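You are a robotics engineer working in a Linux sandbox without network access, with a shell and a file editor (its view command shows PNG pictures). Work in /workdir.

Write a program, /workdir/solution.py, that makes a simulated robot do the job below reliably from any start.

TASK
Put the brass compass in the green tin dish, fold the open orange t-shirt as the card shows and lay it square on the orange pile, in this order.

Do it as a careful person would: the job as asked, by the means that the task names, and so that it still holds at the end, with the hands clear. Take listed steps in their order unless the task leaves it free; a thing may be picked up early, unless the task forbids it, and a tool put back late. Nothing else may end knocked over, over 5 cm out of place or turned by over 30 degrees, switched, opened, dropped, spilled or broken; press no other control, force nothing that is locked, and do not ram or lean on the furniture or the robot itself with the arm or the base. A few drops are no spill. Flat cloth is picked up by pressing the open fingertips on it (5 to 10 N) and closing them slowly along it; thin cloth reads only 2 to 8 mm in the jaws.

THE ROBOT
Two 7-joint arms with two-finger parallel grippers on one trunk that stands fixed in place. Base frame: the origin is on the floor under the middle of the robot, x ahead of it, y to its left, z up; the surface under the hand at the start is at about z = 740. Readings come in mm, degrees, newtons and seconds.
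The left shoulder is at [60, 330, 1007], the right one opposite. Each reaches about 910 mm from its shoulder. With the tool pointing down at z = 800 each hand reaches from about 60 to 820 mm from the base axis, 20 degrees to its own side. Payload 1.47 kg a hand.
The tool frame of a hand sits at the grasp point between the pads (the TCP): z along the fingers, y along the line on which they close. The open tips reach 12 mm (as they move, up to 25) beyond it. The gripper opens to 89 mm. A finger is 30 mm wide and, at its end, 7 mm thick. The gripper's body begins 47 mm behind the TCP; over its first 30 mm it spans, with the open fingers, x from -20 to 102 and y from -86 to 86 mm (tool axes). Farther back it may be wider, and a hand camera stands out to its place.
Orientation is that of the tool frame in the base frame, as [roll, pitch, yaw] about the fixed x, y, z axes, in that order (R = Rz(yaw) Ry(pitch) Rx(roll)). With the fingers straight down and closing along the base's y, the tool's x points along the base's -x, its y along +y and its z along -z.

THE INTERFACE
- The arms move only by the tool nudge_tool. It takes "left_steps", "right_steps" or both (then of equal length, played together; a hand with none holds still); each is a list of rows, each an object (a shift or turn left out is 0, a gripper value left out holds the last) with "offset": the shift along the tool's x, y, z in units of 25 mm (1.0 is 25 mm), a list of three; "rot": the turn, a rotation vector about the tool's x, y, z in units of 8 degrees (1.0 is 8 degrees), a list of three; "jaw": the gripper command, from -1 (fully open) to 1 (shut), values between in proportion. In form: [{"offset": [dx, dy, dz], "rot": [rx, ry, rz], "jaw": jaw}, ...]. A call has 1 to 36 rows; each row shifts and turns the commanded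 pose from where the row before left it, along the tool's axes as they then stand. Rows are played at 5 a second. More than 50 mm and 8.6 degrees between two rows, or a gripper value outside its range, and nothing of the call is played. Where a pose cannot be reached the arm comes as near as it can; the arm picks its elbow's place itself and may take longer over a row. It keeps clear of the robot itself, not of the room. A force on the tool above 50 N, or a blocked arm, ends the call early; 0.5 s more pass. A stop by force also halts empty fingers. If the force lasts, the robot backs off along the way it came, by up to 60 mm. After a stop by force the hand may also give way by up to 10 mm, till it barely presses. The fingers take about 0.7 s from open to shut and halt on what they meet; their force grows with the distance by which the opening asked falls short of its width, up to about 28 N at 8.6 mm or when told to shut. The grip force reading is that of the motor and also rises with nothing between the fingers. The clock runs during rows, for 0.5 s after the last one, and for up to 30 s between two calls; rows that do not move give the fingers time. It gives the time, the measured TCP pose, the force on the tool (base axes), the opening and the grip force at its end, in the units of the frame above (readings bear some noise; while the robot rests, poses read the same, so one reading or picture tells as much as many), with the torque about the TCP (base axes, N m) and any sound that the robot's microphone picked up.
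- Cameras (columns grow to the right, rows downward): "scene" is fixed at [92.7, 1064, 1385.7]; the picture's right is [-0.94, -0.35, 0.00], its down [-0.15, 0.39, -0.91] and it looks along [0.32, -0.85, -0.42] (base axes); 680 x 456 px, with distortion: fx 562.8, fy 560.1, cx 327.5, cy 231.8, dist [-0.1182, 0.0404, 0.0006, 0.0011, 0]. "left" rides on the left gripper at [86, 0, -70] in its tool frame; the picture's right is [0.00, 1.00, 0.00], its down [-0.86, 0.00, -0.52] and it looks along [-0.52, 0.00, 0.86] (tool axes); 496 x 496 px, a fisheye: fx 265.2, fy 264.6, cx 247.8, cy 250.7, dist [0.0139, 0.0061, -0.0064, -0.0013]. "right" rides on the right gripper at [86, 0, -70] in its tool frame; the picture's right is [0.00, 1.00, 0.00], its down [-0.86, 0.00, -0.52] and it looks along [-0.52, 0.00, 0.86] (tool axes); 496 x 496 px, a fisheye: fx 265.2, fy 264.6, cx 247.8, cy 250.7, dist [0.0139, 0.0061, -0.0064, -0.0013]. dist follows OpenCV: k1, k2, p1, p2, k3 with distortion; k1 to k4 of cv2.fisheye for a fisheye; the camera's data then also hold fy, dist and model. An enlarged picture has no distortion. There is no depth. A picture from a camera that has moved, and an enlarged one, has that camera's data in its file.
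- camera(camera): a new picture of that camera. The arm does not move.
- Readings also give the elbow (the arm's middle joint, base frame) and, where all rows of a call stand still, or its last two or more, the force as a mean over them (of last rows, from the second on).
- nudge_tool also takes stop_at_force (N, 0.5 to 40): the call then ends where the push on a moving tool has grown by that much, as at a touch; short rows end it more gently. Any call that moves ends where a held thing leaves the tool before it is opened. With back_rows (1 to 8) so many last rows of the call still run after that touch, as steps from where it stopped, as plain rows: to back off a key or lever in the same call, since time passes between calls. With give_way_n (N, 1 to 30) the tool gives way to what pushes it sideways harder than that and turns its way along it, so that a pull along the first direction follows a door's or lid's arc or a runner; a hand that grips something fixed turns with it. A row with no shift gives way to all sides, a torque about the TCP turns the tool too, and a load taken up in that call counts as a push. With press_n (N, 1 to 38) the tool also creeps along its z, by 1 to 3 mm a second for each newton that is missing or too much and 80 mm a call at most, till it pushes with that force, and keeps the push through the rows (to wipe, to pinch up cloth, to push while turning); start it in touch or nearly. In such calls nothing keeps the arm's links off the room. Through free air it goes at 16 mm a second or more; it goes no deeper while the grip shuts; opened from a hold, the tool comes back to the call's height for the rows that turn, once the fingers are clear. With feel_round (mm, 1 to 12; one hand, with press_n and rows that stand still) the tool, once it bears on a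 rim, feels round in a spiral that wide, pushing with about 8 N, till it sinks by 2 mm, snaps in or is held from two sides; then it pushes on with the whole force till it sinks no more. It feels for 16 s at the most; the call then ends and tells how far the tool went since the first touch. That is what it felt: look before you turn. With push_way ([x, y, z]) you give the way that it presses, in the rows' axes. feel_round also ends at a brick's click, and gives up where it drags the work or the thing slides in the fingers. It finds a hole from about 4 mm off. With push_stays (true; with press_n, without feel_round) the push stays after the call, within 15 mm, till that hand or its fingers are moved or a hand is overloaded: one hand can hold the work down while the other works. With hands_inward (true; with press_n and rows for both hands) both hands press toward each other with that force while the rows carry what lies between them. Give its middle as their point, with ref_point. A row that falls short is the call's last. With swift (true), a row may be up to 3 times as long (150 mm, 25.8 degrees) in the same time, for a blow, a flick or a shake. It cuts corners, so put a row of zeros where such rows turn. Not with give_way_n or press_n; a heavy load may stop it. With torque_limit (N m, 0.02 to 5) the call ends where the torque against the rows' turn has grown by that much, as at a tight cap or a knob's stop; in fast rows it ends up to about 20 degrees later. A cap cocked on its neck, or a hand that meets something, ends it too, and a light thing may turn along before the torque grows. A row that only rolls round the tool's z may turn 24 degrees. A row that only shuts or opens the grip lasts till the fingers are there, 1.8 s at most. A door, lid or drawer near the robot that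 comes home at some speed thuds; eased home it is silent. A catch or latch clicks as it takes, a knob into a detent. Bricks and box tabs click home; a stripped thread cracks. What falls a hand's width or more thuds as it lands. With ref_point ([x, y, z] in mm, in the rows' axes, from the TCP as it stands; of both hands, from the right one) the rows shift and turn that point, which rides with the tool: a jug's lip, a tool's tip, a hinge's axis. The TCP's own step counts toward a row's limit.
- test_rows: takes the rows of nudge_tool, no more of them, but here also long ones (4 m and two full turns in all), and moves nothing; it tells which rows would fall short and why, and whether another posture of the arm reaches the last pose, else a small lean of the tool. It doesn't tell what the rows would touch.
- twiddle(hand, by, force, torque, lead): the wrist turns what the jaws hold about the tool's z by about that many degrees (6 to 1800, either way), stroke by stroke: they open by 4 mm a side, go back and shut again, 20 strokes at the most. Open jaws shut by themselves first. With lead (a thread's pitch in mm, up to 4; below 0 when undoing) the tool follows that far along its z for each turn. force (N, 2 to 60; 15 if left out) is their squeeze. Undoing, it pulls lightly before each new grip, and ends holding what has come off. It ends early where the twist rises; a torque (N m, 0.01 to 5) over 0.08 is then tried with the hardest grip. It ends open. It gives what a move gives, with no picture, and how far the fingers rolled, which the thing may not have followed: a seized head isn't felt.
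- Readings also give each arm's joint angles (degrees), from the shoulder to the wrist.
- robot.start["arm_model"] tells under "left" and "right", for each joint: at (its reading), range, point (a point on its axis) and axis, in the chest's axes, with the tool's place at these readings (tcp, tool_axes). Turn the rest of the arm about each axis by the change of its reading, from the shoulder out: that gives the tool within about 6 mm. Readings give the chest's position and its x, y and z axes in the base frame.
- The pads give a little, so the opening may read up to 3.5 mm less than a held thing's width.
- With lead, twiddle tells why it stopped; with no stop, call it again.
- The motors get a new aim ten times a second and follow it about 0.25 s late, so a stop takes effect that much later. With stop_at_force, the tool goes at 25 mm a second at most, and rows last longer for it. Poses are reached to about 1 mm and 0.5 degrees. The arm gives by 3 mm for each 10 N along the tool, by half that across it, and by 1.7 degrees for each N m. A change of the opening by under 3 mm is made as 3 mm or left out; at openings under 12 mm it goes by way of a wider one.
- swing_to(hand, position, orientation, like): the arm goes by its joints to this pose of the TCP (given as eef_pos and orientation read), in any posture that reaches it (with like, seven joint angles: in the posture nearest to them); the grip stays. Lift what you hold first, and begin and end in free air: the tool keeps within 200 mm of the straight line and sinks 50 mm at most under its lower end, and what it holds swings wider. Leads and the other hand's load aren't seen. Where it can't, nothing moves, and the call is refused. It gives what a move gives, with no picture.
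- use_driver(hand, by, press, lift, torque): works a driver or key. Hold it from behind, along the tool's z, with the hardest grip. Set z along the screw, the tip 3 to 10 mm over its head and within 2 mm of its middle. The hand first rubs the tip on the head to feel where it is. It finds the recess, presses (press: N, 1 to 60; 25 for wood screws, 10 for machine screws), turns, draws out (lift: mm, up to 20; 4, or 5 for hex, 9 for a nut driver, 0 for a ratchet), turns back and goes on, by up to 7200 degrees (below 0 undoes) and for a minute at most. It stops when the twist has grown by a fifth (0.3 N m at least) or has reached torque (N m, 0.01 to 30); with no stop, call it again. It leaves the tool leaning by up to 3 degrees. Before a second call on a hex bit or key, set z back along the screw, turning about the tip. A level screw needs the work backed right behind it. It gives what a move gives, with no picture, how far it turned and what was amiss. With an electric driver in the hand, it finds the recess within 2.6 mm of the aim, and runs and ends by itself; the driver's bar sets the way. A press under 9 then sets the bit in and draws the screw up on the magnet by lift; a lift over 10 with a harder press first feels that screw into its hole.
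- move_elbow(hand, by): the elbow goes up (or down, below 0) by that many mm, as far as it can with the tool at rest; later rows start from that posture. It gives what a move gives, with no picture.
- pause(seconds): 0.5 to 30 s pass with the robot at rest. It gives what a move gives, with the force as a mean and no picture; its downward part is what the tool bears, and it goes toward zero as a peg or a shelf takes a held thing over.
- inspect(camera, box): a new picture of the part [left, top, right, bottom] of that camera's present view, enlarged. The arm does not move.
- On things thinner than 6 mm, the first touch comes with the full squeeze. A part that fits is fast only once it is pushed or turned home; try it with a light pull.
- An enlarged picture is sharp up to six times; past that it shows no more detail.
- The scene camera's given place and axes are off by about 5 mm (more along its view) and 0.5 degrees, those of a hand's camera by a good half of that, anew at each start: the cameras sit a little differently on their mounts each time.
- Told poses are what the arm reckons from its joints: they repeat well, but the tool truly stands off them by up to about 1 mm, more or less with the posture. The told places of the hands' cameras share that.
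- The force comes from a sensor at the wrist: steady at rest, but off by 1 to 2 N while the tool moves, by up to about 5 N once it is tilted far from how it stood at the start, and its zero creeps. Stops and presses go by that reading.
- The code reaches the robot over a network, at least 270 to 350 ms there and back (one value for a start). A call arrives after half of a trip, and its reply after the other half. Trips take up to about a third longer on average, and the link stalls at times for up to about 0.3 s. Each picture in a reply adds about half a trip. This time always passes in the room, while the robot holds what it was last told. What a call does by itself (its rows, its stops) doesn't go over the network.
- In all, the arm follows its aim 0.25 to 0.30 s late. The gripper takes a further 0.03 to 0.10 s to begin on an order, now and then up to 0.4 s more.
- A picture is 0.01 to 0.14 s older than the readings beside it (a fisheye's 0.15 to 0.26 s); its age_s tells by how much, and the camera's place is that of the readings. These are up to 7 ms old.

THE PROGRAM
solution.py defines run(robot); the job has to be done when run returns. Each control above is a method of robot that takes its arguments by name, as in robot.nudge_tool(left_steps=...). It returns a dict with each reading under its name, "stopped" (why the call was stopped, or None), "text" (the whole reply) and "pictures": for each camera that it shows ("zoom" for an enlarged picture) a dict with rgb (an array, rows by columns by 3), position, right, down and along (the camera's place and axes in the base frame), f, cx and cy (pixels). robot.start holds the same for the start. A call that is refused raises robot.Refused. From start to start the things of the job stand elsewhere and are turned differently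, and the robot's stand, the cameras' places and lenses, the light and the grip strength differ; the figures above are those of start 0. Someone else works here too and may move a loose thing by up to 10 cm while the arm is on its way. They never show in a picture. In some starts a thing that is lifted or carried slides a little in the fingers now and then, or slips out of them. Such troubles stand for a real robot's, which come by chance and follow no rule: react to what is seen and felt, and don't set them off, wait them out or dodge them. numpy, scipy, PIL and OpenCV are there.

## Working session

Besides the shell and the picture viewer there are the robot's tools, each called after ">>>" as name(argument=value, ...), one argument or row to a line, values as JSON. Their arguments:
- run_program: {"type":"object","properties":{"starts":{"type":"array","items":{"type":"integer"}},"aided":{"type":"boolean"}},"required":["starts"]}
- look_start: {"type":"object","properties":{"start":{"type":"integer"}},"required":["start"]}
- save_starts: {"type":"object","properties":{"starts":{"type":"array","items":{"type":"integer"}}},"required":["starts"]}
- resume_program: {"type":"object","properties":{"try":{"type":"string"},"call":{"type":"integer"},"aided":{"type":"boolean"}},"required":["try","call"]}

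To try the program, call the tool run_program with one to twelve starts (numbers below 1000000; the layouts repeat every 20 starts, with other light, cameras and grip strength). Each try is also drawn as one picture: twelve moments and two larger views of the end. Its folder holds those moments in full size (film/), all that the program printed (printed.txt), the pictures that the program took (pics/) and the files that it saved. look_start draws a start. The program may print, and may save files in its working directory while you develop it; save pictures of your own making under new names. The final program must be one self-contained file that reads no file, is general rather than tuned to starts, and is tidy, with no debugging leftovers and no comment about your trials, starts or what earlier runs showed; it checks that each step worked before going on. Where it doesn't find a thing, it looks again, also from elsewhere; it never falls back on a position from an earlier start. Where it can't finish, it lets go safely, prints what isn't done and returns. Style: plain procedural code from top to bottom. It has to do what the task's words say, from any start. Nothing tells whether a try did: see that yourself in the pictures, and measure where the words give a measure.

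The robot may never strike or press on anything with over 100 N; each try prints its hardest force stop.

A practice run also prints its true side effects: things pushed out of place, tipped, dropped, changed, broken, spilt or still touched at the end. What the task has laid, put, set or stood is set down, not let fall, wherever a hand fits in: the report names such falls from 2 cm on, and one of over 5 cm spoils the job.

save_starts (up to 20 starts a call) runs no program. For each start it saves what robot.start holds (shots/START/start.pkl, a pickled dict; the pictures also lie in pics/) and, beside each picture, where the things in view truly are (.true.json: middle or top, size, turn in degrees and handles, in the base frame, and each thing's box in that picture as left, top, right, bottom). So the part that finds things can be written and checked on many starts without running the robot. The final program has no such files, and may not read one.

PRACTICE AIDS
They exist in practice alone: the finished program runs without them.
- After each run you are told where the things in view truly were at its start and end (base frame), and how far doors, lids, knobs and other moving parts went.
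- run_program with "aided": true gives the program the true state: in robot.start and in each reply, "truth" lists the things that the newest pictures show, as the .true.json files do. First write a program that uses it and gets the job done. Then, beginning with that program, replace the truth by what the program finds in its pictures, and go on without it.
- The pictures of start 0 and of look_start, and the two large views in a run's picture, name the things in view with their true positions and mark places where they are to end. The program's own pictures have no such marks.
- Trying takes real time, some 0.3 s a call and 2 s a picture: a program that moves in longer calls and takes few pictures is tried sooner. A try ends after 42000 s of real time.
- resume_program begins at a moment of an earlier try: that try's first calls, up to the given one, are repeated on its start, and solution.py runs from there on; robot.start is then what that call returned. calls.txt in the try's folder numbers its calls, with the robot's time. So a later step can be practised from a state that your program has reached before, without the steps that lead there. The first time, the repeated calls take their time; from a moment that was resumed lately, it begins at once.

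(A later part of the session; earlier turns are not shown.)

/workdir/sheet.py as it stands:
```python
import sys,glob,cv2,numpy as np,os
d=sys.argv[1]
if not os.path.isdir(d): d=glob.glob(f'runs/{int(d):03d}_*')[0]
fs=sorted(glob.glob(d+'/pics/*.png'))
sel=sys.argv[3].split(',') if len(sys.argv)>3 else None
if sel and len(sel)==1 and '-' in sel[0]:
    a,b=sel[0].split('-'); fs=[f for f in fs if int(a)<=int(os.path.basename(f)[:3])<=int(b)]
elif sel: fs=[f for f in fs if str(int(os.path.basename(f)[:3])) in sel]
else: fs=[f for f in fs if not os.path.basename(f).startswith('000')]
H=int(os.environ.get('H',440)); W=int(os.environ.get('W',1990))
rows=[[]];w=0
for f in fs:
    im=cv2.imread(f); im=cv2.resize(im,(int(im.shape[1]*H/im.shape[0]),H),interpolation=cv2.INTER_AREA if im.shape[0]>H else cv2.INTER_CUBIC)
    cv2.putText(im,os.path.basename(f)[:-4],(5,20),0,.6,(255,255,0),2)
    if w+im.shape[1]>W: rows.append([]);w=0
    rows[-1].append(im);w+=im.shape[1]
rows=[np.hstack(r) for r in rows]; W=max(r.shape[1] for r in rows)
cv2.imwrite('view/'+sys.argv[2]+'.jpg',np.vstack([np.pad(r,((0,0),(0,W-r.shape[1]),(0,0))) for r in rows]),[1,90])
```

>>> run_program(
  starts=[1,2,5,11,16,10,8,9,7,14,18,19],
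  aided=true,
)

```text
start 1: the program ran to its end; ended at 25 s after 13 calls; force stops 0; side effects: none; picture: runs/006_start1/film.png
truly, at the start (base frame, mm): brass compass middle [354.0, -209.0, 791.0], turned -58.0 degrees; compass dish top [596.0, -239.0, 744.0], turned -113.0 degrees; orange t-shirt middle [471.0, 166.0, 742.0], its own corners (two of the hem, then the upper outer ends) [[221.0, 303.0, 742.0], [262.0, -28.0, 742.0], [616.0, -71.0, 743.0], [554.0, 430.0, 743.0]], the middle of its top edge [672.0, 191.0, 742.0], 100% lying open; green tin dish middle [596.0, -239.0, 750.0], turned -113.0 degrees; folding card middle [785.0, -140.0, 873.0], turned -92.0 degrees; folded orange t-shirt middle [359.0, -213.0, 771.0], turned -82.0 degrees; folded orange t-shirt middle [371.0, -202.0, 750.0], turned -84.0 degrees
truly, at the end (base frame, mm): brass compass middle [354.0, -209.0, 791.0], turned -58.0 degrees; compass dish top [596.0, -239.0, 744.0], turned -113.0 degrees; orange t-shirt middle [471.0, 166.0, 742.0], its own corners (two of the hem, then the upper outer ends) [[221.0, 303.0, 742.0], [262.0, -28.0, 742.0], [616.0, -71.0, 743.0], [554.0, 430.0, 743.0]], the middle of its top edge [672.0, 191.0, 742.0], 100% lying open; folded orange t-shirt middle [359.0, -213.0, 771.0], turned -82.0 degrees; green tin dish middle [596.0, -239.0, 750.0], turned -113.0 degrees; folding card middle [785.0, -140.0, 873.0], turned -92.0 degrees; folded orange t-shirt middle [371.0, -202.0, 750.0], turned -84.0 degrees; tin of beeswax middle [450.0, 640.0, 737.0], turned 90.0 degrees
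begin t=0.0 real=0 stopped None | l [426.9, 178.1, 1030.4] [-179.9, 0.1, -180.0] F[0.0, 0.0, 0.0] gap 88.7 g 0.0 | r [567.4, -282.2, 994.5] [-180.0, 0.1, 180.0] F[0.0, 0.0, 0.0] gap 88.7 g 0.1
layout 1
 t=6.2 real=16 stopped None | l [427.0, 178.3, 1030.6] [-179.9, 0.1, 0.1] F[0.0, 0.1, -0.2] gap 88.7 g 0.1 | r [567.0, -282.7, 994.1] [180.0, 0.3, 0.0] F[0.0, 0.1, -0.1] gap 88.7 g 0.1
over t=10.0 real=27 stopped None | l [288.4, 231.2, 900.0] [-179.2, -33.9, 4.2] F[-0.2, 0.0, -0.2] gap 25.8 g 0.1 | r [341.2, -69.4, 877.8] [-179.2, -37.7, 4.8] F[-0.1, 0.0, -0.1] gap 25.8 g 0.1
close t=12.2 real=33 stopped None | l [293.4, 232.0, 893.4] [-179.1, -33.9, 4.3] F[-0.2, 0.2, -0.1] gap 0.0 g 22.4 | r [347.2, -69.0, 870.9] [-179.3, -37.7, 4.8] F[-0.7, 0.2, -0.1] gap 0.0 g 22.9
half t=14.4 real=44 stopped None | l [292.4, 231.9, 892.6] [-179.2, -33.9, 4.3] F[0.0, 0.1, -0.3] gap 0.0 g 22.9 | r [322.3, -53.0, 848.3] [-179.6, -39.2, 5.6] F[-0.3, 0.0, 0.0] gap 0.0 g 22.9
end t=18.2 real=56 stopped None | l [450.2, 283.7, 782.8] [179.8, 33.0, 6.7] F[-0.3, -0.1, 0.3] gap 0.0 g 22.8 | r [482.6, 26.1, 782.2] [-179.8, 33.2, 7.1] F[0.6, -0.2, 0.0] gap 0.0 g 22.9
open t=23.2 real=70 stopped None | l [491.2, 288.1, 903.4] [179.8, 32.9, 6.7] F[-0.1, -0.1, 0.4] gap 16.0 g 0.0 | r [519.3, 29.4, 891.5] [-179.7, 33.0, 7.1] F[0.4, 0.0, -0.1] gap 16.0 g 0.1

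start 2: the program ran to its end; ended at 14 s after 13 calls; force stops 0; side effects: none; picture: runs/006_start2/film.png
truly, at the start (base frame, mm): brass compass middle [424.0, -266.0, 791.0], turned -44.0 degrees; compass dish top [649.0, -274.0, 744.0], turned -80.0 degrees; orange t-shirt middle [512.0, 180.0, 742.0], its own corners (two of the hem, then the upper outer ends) [[262.0, 317.0, 742.0], [303.0, -14.0, 742.0], [657.0, -57.0, 743.0], [595.0, 444.0, 743.0]], the middle of its top edge [713.0, 204.0, 742.0], 100% lying open; folded orange t-shirt middle [431.0, -269.0, 771.0], turned -68.0 degrees; folded orange t-shirt middle [439.0, -261.0, 750.0], turned -71.0 degrees; green tin dish middle [649.0, -274.0, 750.0], turned -80.0 degrees; folding card middle [823.0, -178.0, 873.0], turned -90.0 degrees
truly, at the end (base frame, mm): brass compass middle [424.0, -266.0, 791.0], turned -44.0 degrees; compass dish top [649.0, -274.0, 744.0], turned -80.0 degrees; orange t-shirt middle [512.0, 180.0, 742.0], its own corners (two of the hem, then the upper outer ends) [[262.0, 317.0, 742.0], [303.0, -14.0, 742.0], [657.0, -57.0, 743.0], [595.0, 444.0, 743.0]], the middle of its top edge [713.0, 204.0, 742.0], 100% lying open; folded orange t-shirt middle [431.0, -269.0, 771.0], turned -68.0 degrees; folded orange t-shirt middle [439.0, -261.0, 750.0], turned -71.0 degrees; green tin dish middle [649.0, -274.0, 750.0], turned -80.0 degrees; folding card middle [823.0, -178.0, 873.0], turned -90.0 degrees
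begin t=0.0 real=0 stopped None | l [499.2, 106.8, 1039.7] [-180.0, 0.0, -180.0] F[0.0, 0.0, 0.0] gap 88.8 g 0.0 | r [535.1, -344.2, 984.2] [-180.0, 0.1, 180.0] F[0.0, 0.0, 0.0] gap 88.8 g 0.1
layout 2
 t=2.4 real=7 stopped None | l [499.3, 106.7, 1040.0] [-179.9, 0.0, -126.7] F[0.0, 0.0, -0.2] gap 88.8 g 0.0 | r [535.5, -344.3, 983.7] [-179.9, 0.1, 131.4] F[0.2, -0.2, 0.0] gap 88.8 g 0.0
over t=4.0 real=11 stopped None | l [486.7, 116.3, 1029.0] [179.9, 0.0, -119.3] F[-0.1, 0.0, -0.1] gap 26.0 g 0.1 | r [535.7, -344.2, 983.3] [-180.0, -0.2, 131.4] F[0.0, -0.4, 0.1] gap 26.0 g 0.0
close t=6.2 real=16 stopped None | l [486.1, 116.4, 1012.9] [179.8, 0.0, -119.4] F[0.4, -0.2, -0.1] gap 0.0 g 17.7 | r [534.3, -344.5, 969.1] [-180.0, -0.2, 131.4] F[0.1, 0.0, -0.1] gap 0.0 g 18.2
half t=8.2 real=28 stopped None | l [473.4, 125.0, 999.7] [180.0, 0.0, -111.6] F[-0.2, 0.2, -0.1] gap 0.0 g 18.1 | r [534.3, -344.6, 969.2] [-180.0, -0.2, 131.4] F[-0.1, 0.0, 0.0] gap 0.0 g 17.6
end t=9.8 real=34 stopped None | l [470.9, 134.6, 991.4] [178.9, 0.8, -104.8] F[0.1, 0.0, -0.3] gap 0.0 g 18.0 | r [533.6, -344.0, 968.6] [-179.9, -0.1, 131.4] F[-0.3, -0.2, 0.1] gap 0.0 g 17.8
open t=12.1 real=42 stopped None | l [477.8, 135.5, 995.4] [178.8, 0.7, -104.9] F[-0.1, 0.1, 0.0] gap 16.0 g 0.0 | r [534.6, -343.0, 970.4] [-179.9, -0.1, 131.4] F[0.1, -0.1, 0.0] gap 16.0 g 0.0

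start 5: the program ran to its end; ended at 25 s after 13 calls; force stops 0; side effects: club tee is still touched; picture: runs/006_start5/film.png
truly, at the start (base frame, mm): brass compass middle [394.0, -259.0, 791.0], turned -59.0 degrees; compass dish top [669.0, -198.0, 744.0], turned -97.0 degrees; orange t-shirt middle [521.0, 166.0, 742.0], its own corners (two of the hem, then the upper outer ends) [[271.0, 303.0, 742.0], [312.0, -28.0, 742.0], [666.0, -71.0, 743.0], [604.0, 431.0, 743.0]], the middle of its top edge [722.0, 191.0, 742.0], 100% lying open; folded orange t-shirt middle [399.0, -263.0, 771.0], turned -83.0 degrees; folded orange t-shirt middle [411.0, -254.0, 750.0], turned -86.0 degrees; green tin dish middle [669.0, -198.0, 750.0], turned -97.0 degrees
truly, at the end (base frame, mm): brass compass middle [394.0, -259.0, 791.0], turned -59.0 degrees; orange t-shirt middle [535.0, 164.0, 745.0], its own corners (two of the hem, then the upper outer ends) [[465.0, 289.0, 812.0], [488.0, 15.0, 771.0], [650.0, -75.0, 742.0], [591.0, 426.0, 742.0]], the middle of its top edge [708.0, 185.0, 742.0], 79% lying open; green tin dish middle [669.0, -198.0, 750.0], turned -97.0 degrees; folded orange t-shirt middle [411.0, -254.0, 750.0], turned -86.0 degrees; folded orange t-shirt middle [399.0, -263.0, 771.0], turned -83.0 degrees; folding card middle [851.0, -72.0, 873.0], turned -91.0 degrees
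begin t=0.0 real=0 stopped None | l [449.4, 111.3, 1038.6] [179.9, -0.1, -180.0] F[0.0, 0.0, 0.0] gap 88.8 g 0.1 | r [421.8, -190.5, 1052.1] [-179.9, 0.0, 180.0] F[0.0, 0.0, 0.0] gap 88.8 g 0.0
layout 5
 t=3.5 real=9 stopped None | l [449.7, 110.9, 1038.7] [-179.8, 0.2, -89.9] F[-0.2, -0.2, 0.3] gap 88.8 g 0.1 | r [421.6, -190.8, 1051.7] [-180.0, 0.1, 89.8] F[-0.6, 0.3, -0.2] gap 88.8 g 0.1
over t=6.5 real=24 stopped None | l [273.3, 255.9, 770.2] [179.6, -0.1, -82.9] F[-0.2, 0.1, -0.3] gap 36.0 g 0.0 | r [315.7, 0.0, 771.0] [179.9, 0.0, 97.1] F[0.0, 0.1, -0.1] gap 35.5 g 0.0
close t=14.1 real=302 stopped None | l [275.4, 255.0, 766.3] [179.9, -0.4, -82.9] F[-0.1, 0.4, 6.9] gap 1.9 g 28.2 | r [318.1, 1.8, 766.8] [179.8, -0.4, 97.2] F[1.1, 0.1, 6.9] gap 3.2 g 12.7
half t=18.0 real=468 stopped None | l [395.0, 271.7, 843.1] [157.2, 0.0, -83.1] F[-0.1, 0.0, 0.2] gap 1.6 g 27.6 | r [426.6, 12.8, 842.3] [-157.0, 0.1, 97.2] F[0.0, 0.1, 0.0] gap 2.9 g 10.8
end t=20.3 real=596 stopped None | l [489.2, 283.5, 814.1] [142.1, 0.1, -82.8] F[-0.4, -0.3, 0.1] gap 1.6 g 28.0 | r [516.6, 23.6, 817.3] [-143.1, 0.3, 97.2] F[-0.2, 0.1, -0.1] gap 2.9 g 11.6
open t=22.8 real=729 stopped None | l [495.5, 284.4, 817.7] [142.1, 0.2, -82.8] F[-0.5, -0.2, 0.1] gap 15.7 g 0.0 | r [518.0, 23.8, 820.3] [-143.3, 0.2, 96.8] F[-0.3, -0.3, -0.4] gap 15.7 g 0.1

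start 11: the program ran to its end; ended at 20 s after 13 calls; force stops 0; side effects: none; picture: runs/006_start11/film.png
truly, at the start (base frame, mm): brass compass middle [405.0, -257.0, 791.0], turned -62.0 degrees; compass dish top [631.0, -222.0, 744.0], turned -78.0 degrees; orange t-shirt middle [521.0, 216.0, 742.0], its own corners (two of the hem, then the upper outer ends) [[271.0, 353.0, 742.0], [312.0, 22.0, 742.0], [666.0, -21.0, 743.0], [604.0, 481.0, 743.0]], the middle of its top edge [722.0, 241.0, 742.0], 100% lying open; folded orange t-shirt middle [410.0, -261.0, 771.0], turned -86.0 degrees; folded orange t-shirt middle [422.0, -255.0, 750.0], turned -89.0 degrees; green tin dish middle [631.0, -222.0, 750.0], turned -78.0 degrees
truly, at the end (base frame, mm): brass compass middle [405.0, -257.0, 791.0], turned -62.0 degrees; compass dish top [631.0, -222.0, 744.0], turned -78.0 degrees; orange t-shirt middle [537.0, 218.0, 744.0], its own corners (two of the hem, then the upper outer ends) [[498.0, 349.0, 749.0], [539.0, 61.0, 757.0], [656.0, -19.0, 742.0], [586.0, 480.0, 742.0]], the middle of its top edge [708.0, 243.0, 742.0], 79% lying open; folding card middle [851.0, -7.0, 873.0], turned -91.0 degrees; green tin dish middle [631.0, -222.0, 750.0], turned -78.0 degrees; tin of beeswax middle [500.0, 690.0, 737.0], turned 90.0 degrees; folded orange t-shirt middle [410.0, -261.0, 771.0], turned -86.0 degrees; folded orange t-shirt middle [422.0, -255.0, 750.0], turned -89.0 degrees
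begin t=0.0 real=0 stopped None | l [430.9, 170.5, 1021.7] [180.0, 0.1, -179.9] F[0.0, 0.0, 0.0] gap 88.8 g 0.0 | r [433.3, -163.4, 1028.5] [-180.0, 0.0, -180.0] F[0.0, 0.0, 0.0] gap 88.8 g 0.0
layout 11
 t=3.6 real=7 stopped None | l [431.0, 170.0, 1021.9] [-180.0, 0.0, -89.9] F[0.1, 0.1, 0.3] gap 88.8 g 0.0 | r [433.6, -163.5, 1028.5] [180.0, 0.0, 90.0] F[0.0, 0.0, -0.1] gap 88.8 g 0.0
over t=6.6 real=22 stopped None | l [271.6, 306.6, 771.1] [179.9, 0.0, -82.9] F[0.1, -0.2, 0.0] gap 30.1 g 0.1 | r [313.4, 49.8, 770.8] [179.8, 0.1, 97.2] F[-0.1, 0.1, -0.1] gap 30.1 g 0.0
close t=8.9 real=107 stopped None | l [274.9, 306.1, 766.9] [-179.6, -0.4, -83.0] F[1.3, -1.0, 6.9] gap 1.9 g 26.5 | r [315.3, 51.3, 766.7] [179.5, -0.2, 97.0] F[1.6, 0.1, 6.9] gap 1.9 g 27.2
half t=12.2 real=213 stopped None | l [385.1, 320.1, 845.5] [179.4, 0.4, -83.0] F[0.0, 0.1, -0.2] gap 1.9 g 27.0 | r [416.8, 60.9, 844.5] [-179.5, 0.4, 97.1] F[-0.2, 0.2, -0.2] gap 1.9 g 26.9
end t=14.9 real=333 stopped None | l [487.1, 332.5, 787.2] [-179.8, 0.2, -83.0] F[0.2, 0.0, 0.1] gap 1.9 g 27.0 | r [520.0, 75.4, 787.3] [179.8, -0.2, 97.1] F[0.0, 0.3, 0.3] gap 1.9 g 27.4
open t=18.5 real=466 stopped None | l [526.3, 338.4, 907.2] [-179.9, -0.1, -82.9] F[0.3, 0.1, -0.3] gap 16.0 g 0.1 | r [559.5, 80.2, 906.7] [179.8, -0.1, 97.1] F[0.1, -0.2, -0.6] gap 16.0 g 0.0

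start 16: the program ran to its end; ended at 23 s after 13 calls; force stops 0; side effects: none; picture: runs/006_start16/film.png
truly, at the start (base frame, mm): brass compass middle [388.0, -221.0, 791.0], turned -63.0 degrees; compass dish top [609.0, -144.0, 744.0], turned -98.0 degrees; orange t-shirt middle [471.0, 216.0, 742.0], its own corners (two of the hem, then the upper outer ends) [[221.0, 353.0, 742.0], [262.0, 22.0, 742.0], [616.0, -21.0, 743.0], [554.0, 480.0, 743.0]], the middle of its top edge [672.0, 241.0, 742.0], 100% lying open; folded orange t-shirt middle [393.0, -226.0, 771.0], turned -87.0 degrees; folded orange t-shirt middle [404.0, -220.0, 750.0], turned -90.0 degrees; green tin dish middle [609.0, -144.0, 750.0], turned -98.0 degrees; folding card middle [788.0, -76.0, 873.0], turned -87.0 degrees
truly, at the end (base frame, mm): brass compass middle [388.0, -221.0, 791.0], turned -63.0 degrees; orange t-shirt middle [471.0, 216.0, 742.0], its own corners (two of the hem, then the upper outer ends) [[221.0, 353.0, 742.0], [262.0, 22.0, 742.0], [616.0, -21.0, 743.0], [554.0, 480.0, 743.0]], the middle of its top edge [672.0, 241.0, 742.0], 100% lying open; green tin dish middle [609.0, -144.0, 750.0], turned -98.0 degrees; folded orange t-shirt middle [404.0, -220.0, 750.0], turned -90.0 degrees; folding card middle [788.0, -76.0, 873.0], turned -87.0 degrees; folded orange t-shirt middle [393.0, -226.0, 771.0], turned -87.0 degrees
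begin t=0.0 real=0 stopped None | l [426.2, 180.3, 1034.6] [180.0, 0.0, 180.0] F[0.0, 0.0, 0.0] gap 88.8 g 0.1 | r [441.6, -138.1, 1034.1] [-180.0, 0.0, 180.0] F[0.0, 0.0, 0.0] gap 88.8 g 0.1
layout 16
 t=6.2 real=14 stopped None | l [426.4, 180.5, 1034.2] [179.8, 0.1, 0.0] F[0.3, -0.3, -0.1] gap 88.8 g 0.0 | r [441.9, -138.2, 1033.8] [-179.9, -0.1, -0.1] F[-0.2, -0.3, -0.5] gap 88.8 g 0.1
over t=8.3 real=22 stopped None | l [317.9, 245.8, 929.5] [-178.8, -34.5, 3.1] F[0.0, 0.0, 0.1] gap 33.9 g 0.0 | r [341.8, -34.8, 924.5] [-178.9, -36.2, 3.3] F[-0.5, -0.4, -0.4] gap 34.4 g 0.1
close t=10.9 real=29 stopped None | l [324.4, 247.1, 920.1] [-178.6, -34.3, 3.2] F[-0.1, -0.2, 0.1] gap 0.0 g 17.8 | r [350.2, -33.9, 914.2] [-178.9, -36.2, 3.3] F[-0.1, -0.8, -0.1] gap 0.0 g 16.5
half t=13.4 real=40 stopped None | l [317.5, 250.7, 910.2] [-178.7, -35.9, 3.3] F[0.0, 0.0, -0.1] gap 0.0 g 18.2 | r [328.1, -17.3, 887.3] [-178.7, -40.3, 3.8] F[-0.7, -0.5, 0.0] gap 0.0 g 16.8
end t=17.7 real=52 stopped None | l [451.1, 334.6, 783.5] [179.9, 33.1, 7.1] F[0.7, 0.4, -0.6] gap 0.0 g 17.4 | r [484.2, 76.7, 784.5] [179.9, 32.7, 7.2] F[0.0, 0.5, 1.0] gap 0.0 g 16.1
open t=21.2 real=63 stopped None | l [472.3, 337.1, 793.2] [-180.0, 33.0, 7.1] F[0.2, 0.2, -0.2] gap 16.0 g 0.2 | r [502.6, 76.6, 790.6] [179.7, 32.9, 7.1] F[-0.7, 0.0, -0.5] gap 16.0 g 0.0

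start 10: the program ran to its end; ended at 19 s after 13 calls; force stops 0; side effects: none; picture: runs/006_start10/film.png
truly, at the start (base frame, mm): brass compass middle [366.0, -224.0, 791.0], turned -50.0 degrees; compass dish top [595.0, -183.0, 744.0], turned -100.0 degrees; orange t-shirt middle [455.0, 223.0, 742.0], its own corners (two of the hem, then the upper outer ends) [[204.0, 359.0, 742.0], [246.0, 29.0, 742.0], [601.0, -13.0, 743.0], [537.0, 488.0, 743.0]], the middle of its top edge [656.0, 248.0, 742.0], 100% lying open; folded orange t-shirt middle [371.0, -227.0, 771.0], turned -74.0 degrees; folded orange t-shirt middle [381.0, -216.0, 750.0], turned -77.0 degrees; green tin dish middle [595.0, -183.0, 750.0], turned -100.0 degrees; folding card middle [784.0, -115.0, 873.0], turned -89.0 degrees
truly, at the end (base frame, mm): orange t-shirt middle [455.0, 223.0, 742.0], its own corners (two of the hem, then the upper outer ends) [[204.0, 359.0, 742.0], [246.0, 29.0, 742.0], [601.0, -13.0, 743.0], [537.0, 488.0, 743.0]], the middle of its top edge [656.0, 248.0, 742.0], 100% lying open; green tin dish middle [595.0, -183.0, 750.0], turned -100.0 degrees; folded orange t-shirt middle [381.0, -216.0, 750.0], turned -77.0 degrees; folded orange t-shirt middle [371.0, -227.0, 771.0], turned -74.0 degrees; folding card middle [784.0, -115.0, 873.0], turned -89.0 degrees
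begin t=0.0 real=0 stopped None | l [437.4, 153.1, 1058.2] [180.0, 0.0, -179.8] F[0.0, 0.0, 0.0] gap 88.8 g 0.1 | r [428.3, -176.4, 1059.0] [180.0, 0.1, -180.0] F[0.0, 0.0, 0.0] gap 88.8 g 0.1
layout 10
 t=3.6 real=8 stopped None | l [437.7, 153.2, 1058.2] [179.8, 0.0, -89.9] F[-0.1, 0.0, 0.2] gap 88.8 g 0.1 | r [428.4, -176.1, 1058.8] [-180.0, 0.1, 89.8] F[-0.4, -0.2, 0.2] gap 88.8 g 0.0
over t=7.4 real=18 stopped None | l [219.0, 313.5, 811.1] [179.9, 0.0, -82.9] F[0.0, 0.5, 0.3] gap 30.1 g 0.1 | r [258.7, 56.0, 803.7] [179.9, 0.1, 97.0] F[-0.3, 0.2, 0.0] gap 29.6 g 0.1
close t=8.9 real=24 stopped None | l [220.2, 314.3, 806.0] [179.9, 0.1, -82.9] F[-0.3, 0.0, -0.1] gap 30.1 g 0.0 | r [258.9, 56.5, 795.0] [179.9, 0.1, 97.1] F[-0.2, 0.0, -0.1] gap 29.6 g 0.1
half t=12.2 real=37 stopped None | l [328.6, 327.0, 846.1] [157.2, 0.0, -83.0] F[-0.3, -0.1, 0.1] gap 0.0 g 22.5 | r [362.6, 69.9, 847.0] [-157.0, -0.2, 97.3] F[-0.1, -0.4, -0.2] gap 0.0 g 22.3
end t=14.8 real=46 stopped None | l [438.1, 342.6, 780.1] [134.9, 0.2, -82.8] F[0.3, 0.1, 0.2] gap 0.0 g 22.7 | r [463.3, 81.6, 797.8] [-138.9, 0.1, 97.1] F[0.3, -0.7, -0.3] gap 0.0 g 22.6
open t=17.2 real=54 stopped None | l [445.4, 343.2, 784.6] [135.0, 0.2, -82.8] F[-0.2, 0.1, 0.0] gap 16.0 g 0.0 | r [463.4, 81.9, 800.0] [-139.0, 0.0, 97.1] F[-0.2, -0.7, 0.0] gap 16.0 g 0.1

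start 8: the program ran to its end; ended at 27 s after 14 calls; force stops 0; side effects: none; picture: runs/006_start8/film.png
truly, at the start (base frame, mm): brass compass middle [420.0, -151.0, 791.0], turned -76.0 degrees; compass dish top [650.0, -165.0, 744.0], turned -89.0 degrees; orange t-shirt middle [521.0, 216.0, 742.0], its own corners (two of the hem, then the upper outer ends) [[271.0, 353.0, 742.0], [312.0, 22.0, 742.0], [666.0, -21.0, 743.0], [604.0, 481.0, 743.0]], the middle of its top edge [722.0, 241.0, 742.0], 100% lying open; folded orange t-shirt middle [424.0, -157.0, 771.0], turned -100.0 degrees; folded orange t-shirt middle [433.0, -159.0, 750.0], turned -102.0 degrees; green tin dish middle [650.0, -165.0, 750.0], turned -89.0 degrees
truly, at the end (base frame, mm): brass compass middle [420.0, -151.0, 791.0], turned -76.0 degrees; compass dish top [650.0, -165.0, 744.0], turned -89.0 degrees; orange t-shirt middle [523.0, 181.0, 748.0], its own corners (two of the hem, then the upper outer ends) [[276.0, 268.0, 742.0], [312.0, 66.0, 742.0], [629.0, 172.0, 741.0], [605.0, 407.0, 742.0]], the middle of its top edge [725.0, 169.0, 742.0], 68% lying open; folded orange t-shirt middle [424.0, -157.0, 771.0], turned -100.0 degrees; folded orange t-shirt middle [433.0, -159.0, 750.0], turned -102.0 degrees; green tin dish middle [650.0, -165.0, 750.0], turned -89.0 degrees
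begin t=0.0 real=0 stopped None | l [462.3, 234.1, 1025.2] [-180.0, 0.0, -180.0] F[0.0, 0.0, 0.0] gap 88.9 g 0.0 | r [427.4, -178.3, 1048.3] [179.9, 0.1, 180.0] F[0.0, 0.0, 0.0] gap 88.9 g 0.0
layout 8
over t=3.1 real=18 stopped None | l [702.3, 146.8, 770.9] [179.9, 0.3, -173.0] F[-0.2, 0.3, 0.0] gap 40.3 g 0.0 | r [323.1, 100.5, 769.3] [179.9, 0.0, -173.2] F[0.2, 0.4, 0.1] gap 40.3 g 0.0
close t=10.4 real=322 stopped None | l [703.2, 147.1, 767.4] [179.9, 0.2, -173.1] F[0.2, 0.1, 6.4] gap 5.0 g 4.2 | r [324.1, 101.4, 767.8] [179.7, 0.3, -173.2] F[1.0, -0.3, 6.9] gap 3.6 g 28.3
up t=14.1 real=507 stopped None | l [693.1, 221.1, 949.4] [162.8, -0.1, -172.8] F[-0.9, 0.0, -0.3] gap 4.7 g 4.3 | r [311.2, 172.3, 951.5] [162.6, -0.5, -172.9] F[1.0, -0.8, 0.4] gap 3.6 g 27.8
mid t=16.8 real=646 stopped None | l [703.7, 138.1, 863.8] [157.5, -0.1, -172.7] F[-0.7, 0.2, -0.8] gap 4.7 g 4.5 | r [323.1, 79.0, 853.2] [156.8, 0.3, -172.8] F[0.4, -0.3, 0.5] gap 3.6 g 27.9
down t=20.6 real=822 stopped None | l [703.0, 136.2, 861.6] [157.1, 0.1, -172.8] F[-0.7, -0.4, 0.1] gap 4.7 g 4.0 | r [324.7, 69.8, 845.8] [155.6, 0.3, -172.7] F[0.2, -0.5, 0.7] gap 3.6 g 27.8
open t=22.3 real=869 stopped None | l [703.1, 134.9, 860.6] [157.1, 0.1, -172.8] F[-0.5, -0.2, -0.2] gap 15.8 g 0.1 | r [324.6, 64.4, 841.6] [155.0, 0.1, -172.6] F[0.0, -0.7, 1.1] gap 16.6 g 0.0
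park t=25.9 real=890 stopped None | l [400.0, 250.9, 1099.7] [179.6, -0.1, -179.9] F[0.1, 0.0, 0.4] gap 88.6 g 0.1 | r [400.0, -101.0, 1099.3] [179.9, -0.1, 179.8] F[-0.2, 0.5, 0.1] gap 88.9 g 0.1

start 9: the program ran to its end; ended at 31 s after 14 calls; force stops 0; side effects: none; picture: runs/006_start9/film.png
truly, at the start (base frame, mm): brass compass middle [380.0, -172.0, 791.0], turned -67.0 degrees; compass dish top [598.0, -186.0, 744.0], turned -85.0 degrees; orange t-shirt middle [471.0, 216.0, 742.0], its own corners (two of the hem, then the upper outer ends) [[221.0, 353.0, 742.0], [262.0, 22.0, 742.0], [616.0, -21.0, 743.0], [554.0, 480.0, 743.0]], the middle of its top edge [672.0, 241.0, 742.0], 100% lying open; green tin dish middle [598.0, -186.0, 750.0], turned -85.0 degrees; folded orange t-shirt middle [385.0, -177.0, 771.0], turned -91.0 degrees; folded orange t-shirt middle [395.0, -175.0, 750.0], turned -93.0 degrees; folding card middle [779.0, -138.0, 873.0], turned -91.0 degrees
truly, at the end (base frame, mm): brass compass middle [380.0, -172.0, 791.0], turned -67.0 degrees; compass dish top [598.0, -186.0, 744.0], turned -85.0 degrees; orange t-shirt middle [482.0, 124.0, 744.0], its own corners (two of the hem, then the upper outer ends) [[237.0, 235.0, 748.0], [261.0, 35.0, 742.0], [588.0, 149.0, 748.0], [573.0, 359.0, 742.0]], the middle of its top edge [683.0, 119.0, 742.0], 80% lying open; folded orange t-shirt middle [385.0, -177.0, 771.0], turned -91.0 degrees; folded orange t-shirt middle [395.0, -175.0, 750.0], turned -93.0 degrees; green tin dish middle [598.0, -186.0, 750.0], turned -85.0 degrees
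begin t=0.0 real=0 stopped None | l [406.4, 222.6, 1081.9] [180.0, -0.1, -179.8] F[0.0, 0.0, 0.0] gap 88.9 g 0.1 | r [531.0, -201.3, 991.8] [-180.0, 0.0, -180.0] F[0.0, 0.0, 0.0] gap 88.9 g 0.0
layout 9
over t=4.1 real=42 stopped None | l [652.0, 147.5, 770.3] [180.0, -0.1, -173.0] F[0.4, -0.1, 0.1] gap 33.8 g 0.0 | r [272.9, 100.5, 770.7] [-179.8, 0.1, -173.0] F[0.1, 0.0, 0.1] gap 33.8 g 0.0
close t=10.7 real=319 stopped None | l [653.5, 146.9, 766.7] [-180.0, 0.3, -173.0] F[-0.5, 0.1, 6.9] gap 3.6 g 9.2 | r [274.1, 101.8, 767.3] [179.9, 0.0, -173.0] F[0.6, -1.9, 8.8] gap 4.3 g 9.4
up t=16.3 real=600 stopped None | l [642.2, 227.6, 936.4] [179.9, -0.2, -172.9] F[-0.9, -0.3, -0.4] gap 3.6 g 8.7 | r [259.3, 178.2, 937.3] [-180.0, -0.1, -172.9] F[0.6, 0.2, -0.3] gap 4.0 g 9.9
mid t=19.4 real=764 stopped None | l [656.6, 124.1, 841.9] [180.0, 0.0, -172.9] F[-0.7, 0.0, -0.2] gap 3.6 g 9.2 | r [274.0, 76.3, 842.4] [-180.0, 0.0, -172.9] F[0.4, 0.1, 0.0] gap 4.0 g 9.5
down t=22.4 real=873 stopped None | l [667.2, 38.6, 780.1] [179.9, 0.1, -172.9] F[-0.9, 0.1, 0.2] gap 3.6 g 9.2 | r [283.1, -7.9, 779.6] [-180.0, 0.0, -172.9] F[0.5, 0.2, 0.2] gap 4.0 g 9.0
open t=25.6 real=955 stopped None | l [671.5, 4.3, 780.3] [-179.7, -0.1, -173.0] F[-0.1, -0.2, 0.1] gap 15.5 g 0.0 | r [288.9, -44.2, 780.7] [-180.0, 0.0, -173.0] F[-0.2, 0.0, 0.1] gap 15.8 g 0.0
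park t=29.8 real=965 stopped None | l [400.6, 248.1, 1100.8] [-179.9, -0.1, 179.9] F[-0.1, 0.3, -0.2] gap 88.9 g 0.0 | r [399.5, -98.8, 1100.8] [-180.0, 0.0, -179.7] F[-0.3, -0.2, 0.0] gap 88.9 g 0.1

start 7: the program ran to its end; ended at 26 s after 14 calls; force stops 0; side effects: none; picture: runs/006_start7/film.png
truly, at the start (base frame, mm): brass compass middle [398.0, -258.0, 791.0], turned -60.0 degrees; compass dish top [628.0, -244.0, 744.0], turned -96.0 degrees; orange t-shirt middle [521.0, 166.0, 742.0], its own corners (two of the hem, then the upper outer ends) [[271.0, 303.0, 742.0], [312.0, -28.0, 742.0], [666.0, -71.0, 743.0], [604.0, 431.0, 743.0]], the middle of its top edge [722.0, 191.0, 742.0], 100% lying open; folded orange t-shirt middle [403.0, -262.0, 771.0], turned -84.0 degrees; folded orange t-shirt middle [415.0, -254.0, 750.0], turned -86.0 degrees; green tin dish middle [628.0, -244.0, 750.0], turned -96.0 degrees
truly, at the end (base frame, mm): brass compass middle [398.0, -258.0, 791.0], turned -60.0 degrees; compass dish top [628.0, -244.0, 744.0], turned -96.0 degrees; orange t-shirt middle [509.0, 178.0, 749.0], its own corners (two of the hem, then the upper outer ends) [[266.0, 260.0, 742.0], [300.0, 71.0, 742.0], [613.0, 149.0, 741.0], [600.0, 389.0, 742.0]], the middle of its top edge [700.0, 191.0, 759.0], 63% lying open; folded orange t-shirt middle [403.0, -262.0, 771.0], turned -84.0 degrees; folded orange t-shirt middle [415.0, -254.0, 750.0], turned -86.0 degrees; green tin dish middle [628.0, -244.0, 750.0], turned -96.0 degrees
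begin t=0.0 real=0 stopped None | l [536.6, 198.9, 984.6] [-180.0, 0.1, -179.9] F[0.0, 0.0, 0.0] gap 88.8 g 0.0 | r [423.3, -186.3, 1073.8] [-179.9, 0.1, -179.7] F[0.0, 0.0, 0.0] gap 88.8 g 0.0
layout 7
over t=3.1 real=16 stopped None | l [701.9, 97.7, 770.0] [179.9, -0.1, -173.1] F[0.1, -0.1, -0.1] gap 40.0 g 0.0 | r [323.1, 50.7, 769.6] [-179.8, 0.0, -173.0] F[0.1, -0.2, -0.1] gap 40.3 g 0.1
close t=10.0 real=316 stopped None | l [702.8, 96.9, 767.7] [180.0, 0.3, -173.0] F[-1.7, 0.9, 7.0] gap 5.9 g 4.9 | r [324.1, 52.0, 767.7] [179.9, 0.2, -173.1] F[1.3, -1.3, 6.9] gap 4.8 g 4.8
up t=13.9 real=513 stopped None | l [693.0, 191.0, 935.9] [162.7, -0.4, -172.9] F[-1.4, -0.8, 0.4] gap 4.1 g 23.2 | r [306.2, 141.3, 937.5] [162.6, 0.1, -173.0] F[1.8, -0.2, -0.4] gap 4.4 g 4.5
mid t=17.9 real=706 stopped None | l [697.1, 163.6, 903.9] [162.2, 0.0, -172.8] F[-1.5, -0.8, 0.8] gap 4.1 g 22.9 | r [312.1, 101.0, 893.8] [161.3, -0.1, -173.0] F[1.4, 0.1, 0.1] gap 4.4 g 4.7
down t=19.6 real=796 stopped None | l [696.4, 162.5, 902.3] [162.3, 0.0, -172.8] F[-1.1, -0.6, 0.9] gap 4.1 g 23.2 | r [313.3, 90.4, 886.4] [160.2, -0.1, -172.9] F[1.7, -0.1, -0.1] gap 4.4 g 4.8
open t=21.6 real=871 stopped None | l [696.0, 160.5, 901.1] [161.8, 0.3, -172.8] F[0.7, -0.3, 1.0] gap 15.9 g 0.0 | r [313.9, 83.5, 882.1] [159.6, -0.3, -172.9] F[0.2, 0.0, 0.1] gap 16.3 g 0.1
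park t=24.5 real=880 stopped None | l [400.1, 251.1, 1098.4] [-179.9, 0.4, 179.6] F[0.6, 0.1, -0.3] gap 88.8 g 0.2 | r [400.5, -101.0, 1099.6] [179.5, 0.0, -179.7] F[0.3, -0.2, -0.3] gap 88.8 g 0.1

start 14: the program ran to its end; ended at 29 s after 14 calls; force stops 0; side effects: none; picture: runs/006_start14/film.png
truly, at the start (base frame, mm): brass compass middle [344.0, -270.0, 791.0], turned -66.0 degrees; compass dish top [600.0, -254.0, 744.0], turned -98.0 degrees; orange t-shirt middle [471.0, 166.0, 742.0], its own corners (two of the hem, then the upper outer ends) [[221.0, 303.0, 742.0], [262.0, -28.0, 742.0], [616.0, -71.0, 743.0], [554.0, 430.0, 743.0]], the middle of its top edge [672.0, 191.0, 742.0], 100% lying open; green tin dish middle [600.0, -254.0, 750.0], turned -98.0 degrees; folded orange t-shirt middle [349.0, -275.0, 771.0], turned -89.0 degrees; folded orange t-shirt middle [359.0, -272.0, 750.0], turned -92.0 degrees; folding card middle [793.0, -130.0, 873.0], turned -91.0 degrees
truly, at the end (base frame, mm): brass compass middle [344.0, -270.0, 791.0], turned -66.0 degrees; compass dish top [600.0, -254.0, 744.0], turned -98.0 degrees; orange t-shirt middle [475.0, 115.0, 746.0], its own corners (two of the hem, then the upper outer ends) [[228.0, 214.0, 751.0], [260.0, 13.0, 741.0], [580.0, 131.0, 741.0], [556.0, 351.0, 742.0]], the middle of its top edge [676.0, 113.0, 742.0], 79% lying open; folded orange t-shirt middle [349.0, -275.0, 771.0], turned -89.0 degrees; folded orange t-shirt middle [359.0, -272.0, 750.0], turned -92.0 degrees; green tin dish middle [600.0, -254.0, 750.0], turned -98.0 degrees
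begin t=0.0 real=0 stopped None | l [431.1, 169.1, 1049.3] [180.0, 0.0, -179.9] F[0.0, 0.0, 0.0] gap 88.7 g 0.0 | r [562.5, -293.6, 1015.2] [180.0, 0.1, 180.0] F[0.0, 0.0, 0.0] gap 88.7 g 0.1
layout 14
over t=4.5 real=40 stopped None | l [651.9, 97.3, 770.1] [179.9, 0.0, -173.0] F[0.0, 0.0, 0.1] gap 50.0 g 0.1 | r [272.0, 51.0, 768.4] [-180.0, 0.1, -173.2] F[0.2, -0.1, 0.4] gap 50.0 g 0.0
close t=12.0 real=379 stopped None | l [653.7, 96.2, 767.4] [-179.9, 0.5, -172.9] F[-0.6, 0.8, 6.8] gap 4.1 g 10.0 | r [273.8, 53.1, 767.3] [179.7, -0.1, -172.9] F[0.3, 0.2, 6.6] gap 3.6 g 27.2
up t=16.7 real=633 stopped None | l [641.7, 191.5, 949.3] [162.4, -0.5, -172.9] F[-0.9, 0.1, -0.2] gap 4.1 g 9.3 | r [257.9, 141.1, 951.8] [162.9, -0.1, -173.1] F[0.8, -0.3, 0.1] gap 3.6 g 28.4
mid t=20.7 real=855 stopped None | l [656.9, 65.9, 840.4] [155.6, 0.1, -173.0] F[-0.7, -0.1, 0.1] gap 4.1 g 9.6 | r [274.4, 19.2, 839.6] [155.4, 0.2, -172.9] F[0.2, -0.5, 0.2] gap 3.6 g 27.5
down t=22.4 real=913 stopped None | l [657.3, 57.6, 834.8] [154.5, 0.0, -173.0] F[-0.8, 0.2, -0.5] gap 4.1 g 9.5 | r [275.8, 7.5, 831.7] [153.9, -0.2, -172.8] F[0.7, -0.4, -0.2] gap 3.6 g 27.7
open t=24.0 real=966 stopped None | l [657.3, 57.7, 833.5] [154.4, 0.0, -172.9] F[0.1, -0.2, 0.0] gap 16.0 g 0.0 | r [277.1, -0.0, 827.3] [153.0, 0.3, -172.8] F[0.0, -0.4, 0.0] gap 15.6 g 0.0
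park t=28.2 real=990 stopped None | l [400.7, 248.6, 1100.1] [179.9, 0.1, 180.0] F[-0.1, -0.1, 0.1] gap 88.7 g 0.0 | r [399.7, -99.1, 1100.1] [180.0, -0.2, -180.0] F[0.3, 0.0, 0.3] gap 88.7 g 0.0

start 18: the program ran to its end; ended at 26 s after 14 calls; force stops 0; side effects: none; picture: runs/006_start18/film.png
truly, at the start (base frame, mm): brass compass middle [426.0, -194.0, 791.0], turned -72.0 degrees; compass dish top [647.0, -200.0, 744.0], turned -102.0 degrees; orange t-shirt middle [521.0, 166.0, 742.0], its own corners (two of the hem, then the upper outer ends) [[271.0, 303.0, 742.0], [312.0, -28.0, 742.0], [666.0, -71.0, 743.0], [604.0, 431.0, 743.0]], the middle of its top edge [722.0, 191.0, 742.0], 100% lying open; folded orange t-shirt middle [431.0, -200.0, 771.0], turned -96.0 degrees; folded orange t-shirt middle [441.0, -202.0, 750.0], turned -99.0 degrees; green tin dish middle [647.0, -200.0, 750.0], turned -102.0 degrees
truly, at the end (base frame, mm): brass compass middle [426.0, -194.0, 791.0], turned -72.0 degrees; compass dish top [647.0, -200.0, 744.0], turned -102.0 degrees; orange t-shirt middle [522.0, 171.0, 746.0], its own corners (two of the hem, then the upper outer ends) [[272.0, 268.0, 742.0], [311.0, 77.0, 742.0], [633.0, 152.0, 741.0], [601.0, 406.0, 742.0]], the middle of its top edge [720.0, 168.0, 742.0], 78% lying open; folded orange t-shirt middle [431.0, -200.0, 771.0], turned -96.0 degrees; folded orange t-shirt middle [441.0, -202.0, 750.0], turned -99.0 degrees; green tin dish middle [647.0, -200.0, 750.0], turned -102.0 degrees
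begin t=0.0 real=0 stopped None | l [435.3, 157.5, 1005.1] [179.9, 0.0, -179.9] F[0.0, 0.0, 0.0] gap 88.8 g 0.2 | r [436.5, -154.8, 1047.9] [-180.0, 0.2, 180.0] F[0.0, 0.0, 0.0] gap 88.8 g 0.1
layout 18
over t=2.9 real=14 stopped None | l [701.8, 96.9, 770.8] [-179.9, 0.0, -173.2] F[0.0, -0.3, 0.4] gap 34.0 g 0.0 | r [322.1, 50.0, 770.1] [-179.8, -0.1, -172.8] F[0.1, -0.3, 0.4] gap 34.0 g 0.0
close t=10.2 real=333 stopped None | l [703.3, 96.5, 766.7] [-179.8, 0.5, -172.7] F[0.1, 0.4, 7.1] gap 3.6 g 11.5 | r [323.4, 50.8, 767.1] [179.9, 0.2, -172.8] F[0.4, -1.1, 6.3] gap 4.4 g 17.0
up t=14.3 real=531 stopped None | l [694.0, 168.4, 910.6] [157.3, -0.5, -173.0] F[-0.5, -0.2, -0.2] gap 3.6 g 11.7 | r [311.3, 119.5, 911.7] [157.7, -0.4, -173.0] F[0.4, -0.1, 0.0] gap 3.6 g 27.8
mid t=18.4 real=746 stopped None | l [698.8, 134.0, 874.8] [156.5, 0.1, -173.0] F[-0.5, 0.0, -0.1] gap 3.6 g 11.6 | r [316.8, 79.7, 872.2] [155.5, -0.1, -173.0] F[0.4, 0.0, -0.2] gap 3.6 g 26.9
down t=19.9 real=826 stopped None | l [698.3, 133.3, 873.2] [156.4, -0.1, -173.0] F[-0.4, -0.1, 0.1] gap 3.6 g 11.5 | r [317.3, 68.2, 864.7] [153.8, 0.2, -173.0] F[0.1, -0.2, -0.4] gap 3.6 g 28.3
open t=22.0 real=886 stopped None | l [697.4, 131.2, 871.8] [156.4, 0.0, -173.0] F[0.1, 0.0, 0.5] gap 15.6 g 0.2 | r [318.7, 60.9, 860.2] [152.8, 0.2, -173.0] F[-0.3, -0.1, 0.1] gap 15.6 g 0.0
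park t=25.1 real=894 stopped None | l [399.8, 249.8, 1100.6] [179.8, 0.3, 179.7] F[0.0, -0.3, -0.1] gap 88.4 g 0.0 | r [400.1, -99.1, 1100.3] [180.0, 0.1, -179.8] F[0.4, 0.3, 0.1] gap 88.4 g 0.0

start 19: the program ran to its end; ended at 29 s after 14 calls; force stops 0; side effects: none; picture: runs/006_start19/film.png
truly, at the start (base frame, mm): brass compass middle [378.0, -155.0, 791.0], turned -56.0 degrees; compass dish top [594.0, -264.0, 744.0], turned -96.0 degrees; orange t-shirt middle [471.0, 216.0, 742.0], its own corners (two of the hem, then the upper outer ends) [[221.0, 353.0, 742.0], [262.0, 22.0, 742.0], [616.0, -21.0, 743.0], [554.0, 480.0, 743.0]], the middle of its top edge [672.0, 241.0, 742.0], 100% lying open; folded orange t-shirt middle [383.0, -159.0, 771.0], turned -80.0 degrees; green tin dish middle [594.0, -264.0, 750.0], turned -96.0 degrees; folded orange t-shirt middle [394.0, -147.0, 750.0], turned -82.0 degrees; folding card middle [787.0, -142.0, 873.0], turned -88.0 degrees
truly, at the end (base frame, mm): brass compass middle [378.0, -155.0, 791.0], turned -56.0 degrees; compass dish top [594.0, -264.0, 744.0], turned -96.0 degrees; orange t-shirt middle [485.0, 118.0, 744.0], its own corners (two of the hem, then the upper outer ends) [[239.0, 225.0, 742.0], [263.0, 27.0, 742.0], [588.0, 150.0, 748.0], [573.0, 352.0, 743.0]], the middle of its top edge [687.0, 111.0, 742.0], 80% lying open; folded orange t-shirt middle [383.0, -159.0, 771.0], turned -80.0 degrees; folded orange t-shirt middle [394.0, -147.0, 750.0], turned -82.0 degrees; green tin dish middle [594.0, -264.0, 750.0], turned -96.0 degrees
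begin t=0.0 real=0 stopped None | l [428.8, 174.2, 1077.1] [180.0, 0.0, -179.9] F[0.0, 0.0, 0.0] gap 88.8 g 0.0 | r [521.4, -190.7, 981.6] [-180.0, 0.1, -180.0] F[0.0, 0.0, 0.0] gap 88.8 g 0.1
layout 19
over t=3.5 real=20 stopped None | l [651.6, 148.0, 770.0] [-180.0, -0.1, -173.0] F[0.0, 0.0, -0.3] gap 40.0 g 0.0 | r [272.1, 100.7, 769.2] [-179.9, -0.2, -173.1] F[0.1, -0.1, 0.0] gap 40.0 g 0.1
close t=10.2 real=298 stopped None | l [653.6, 147.0, 766.9] [180.0, 0.5, -172.9] F[-0.5, 1.1, 7.9] gap 4.0 g 27.0 | r [273.6, 102.4, 767.6] [-180.0, 0.3, -173.4] F[0.9, -0.4, 7.4] gap 4.4 g 6.8
up t=14.3 real=492 stopped None | l [637.5, 253.4, 960.9] [170.1, -0.5, -173.2] F[-0.3, -0.2, -0.3] gap 4.0 g 28.2 | r [259.3, 204.1, 963.3] [170.1, -0.3, -172.6] F[0.3, 0.1, 0.2] gap 4.0 g 6.5
mid t=18.3 real=699 stopped None | l [655.1, 126.1, 840.9] [165.9, -0.1, -172.8] F[-0.5, 0.1, -0.2] gap 4.0 g 28.1 | r [274.2, 78.2, 840.5] [165.8, -0.1, -172.9] F[0.4, -0.1, 0.0] gap 4.0 g 6.3
down t=21.2 real=863 stopped None | l [665.8, 33.9, 786.6] [160.2, 0.3, -172.8] F[-0.4, 0.2, 0.6] gap 4.0 g 27.7 | r [287.6, -17.2, 784.6] [160.0, -0.1, -172.9] F[0.4, 0.1, 0.1] gap 4.0 g 6.8
open t=23.5 real=934 stopped None | l [664.5, 33.2, 785.3] [160.1, 0.1, -172.8] F[-0.1, 0.3, 0.1] gap 16.0 g 0.1 | r [288.0, -20.7, 781.9] [160.1, -0.1, -172.9] F[-0.1, -0.1, 0.1] gap 16.0 g 0.0
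park t=27.8 real=978 stopped None | l [401.2, 249.7, 1099.2] [180.0, -0.1, 179.7] F[0.1, -0.1, 0.0] gap 88.8 g 0.1 | r [399.2, -99.6, 1100.6] [-180.0, 0.1, -179.7] F[0.0, 0.1, 0.0] gap 88.8 g 0.1
```

```bash
cd /workdir; ls runs
```

```text
002_start0
003_start0
004_start0
005_start11
005_start16
005_start8
005_start9
006_start1
006_start10
006_start11
006_start14
006_start16
006_start18
006_start19
006_start2
006_start5
006_start7
006_start8
006_start9
```

```bash
cd /workdir; for s in 9 19 11 5; do H=400 python3 sheet.py runs/006_start$s s$s; done; python3 -c "
import cv2,numpy as np,glob
ims=[cv2.imread(sorted(glob.glob(f'runs/006_start{s}/film/*'))[k]) for s,k in [(2,11),(1,5),(10,5),(8,9),(7,8),(14,9)]]
ims=[cv2.resize(i,(600,402)) for i in ims]
cv2.imwrite('view/a.jpg',np.vstack([np.hstack(ims[:3]),np.hstack(ims[3:])]))"; cat runs/006_start2/calls.txt
```

```text
1 2.4 s nudge_tool
2 4.0 s nudge_tool
3 6.2 s nudge_tool
4 6.5 s camera
5 7.0 s camera
6 8.2 s nudge_tool
7 8.5 s inspect
8 9.8 s nudge_tool
9 10.0 s inspect
10 12.1 s nudge_tool
11 12.3 s inspect
12 12.8 s camera
13 13.3 s camera
```

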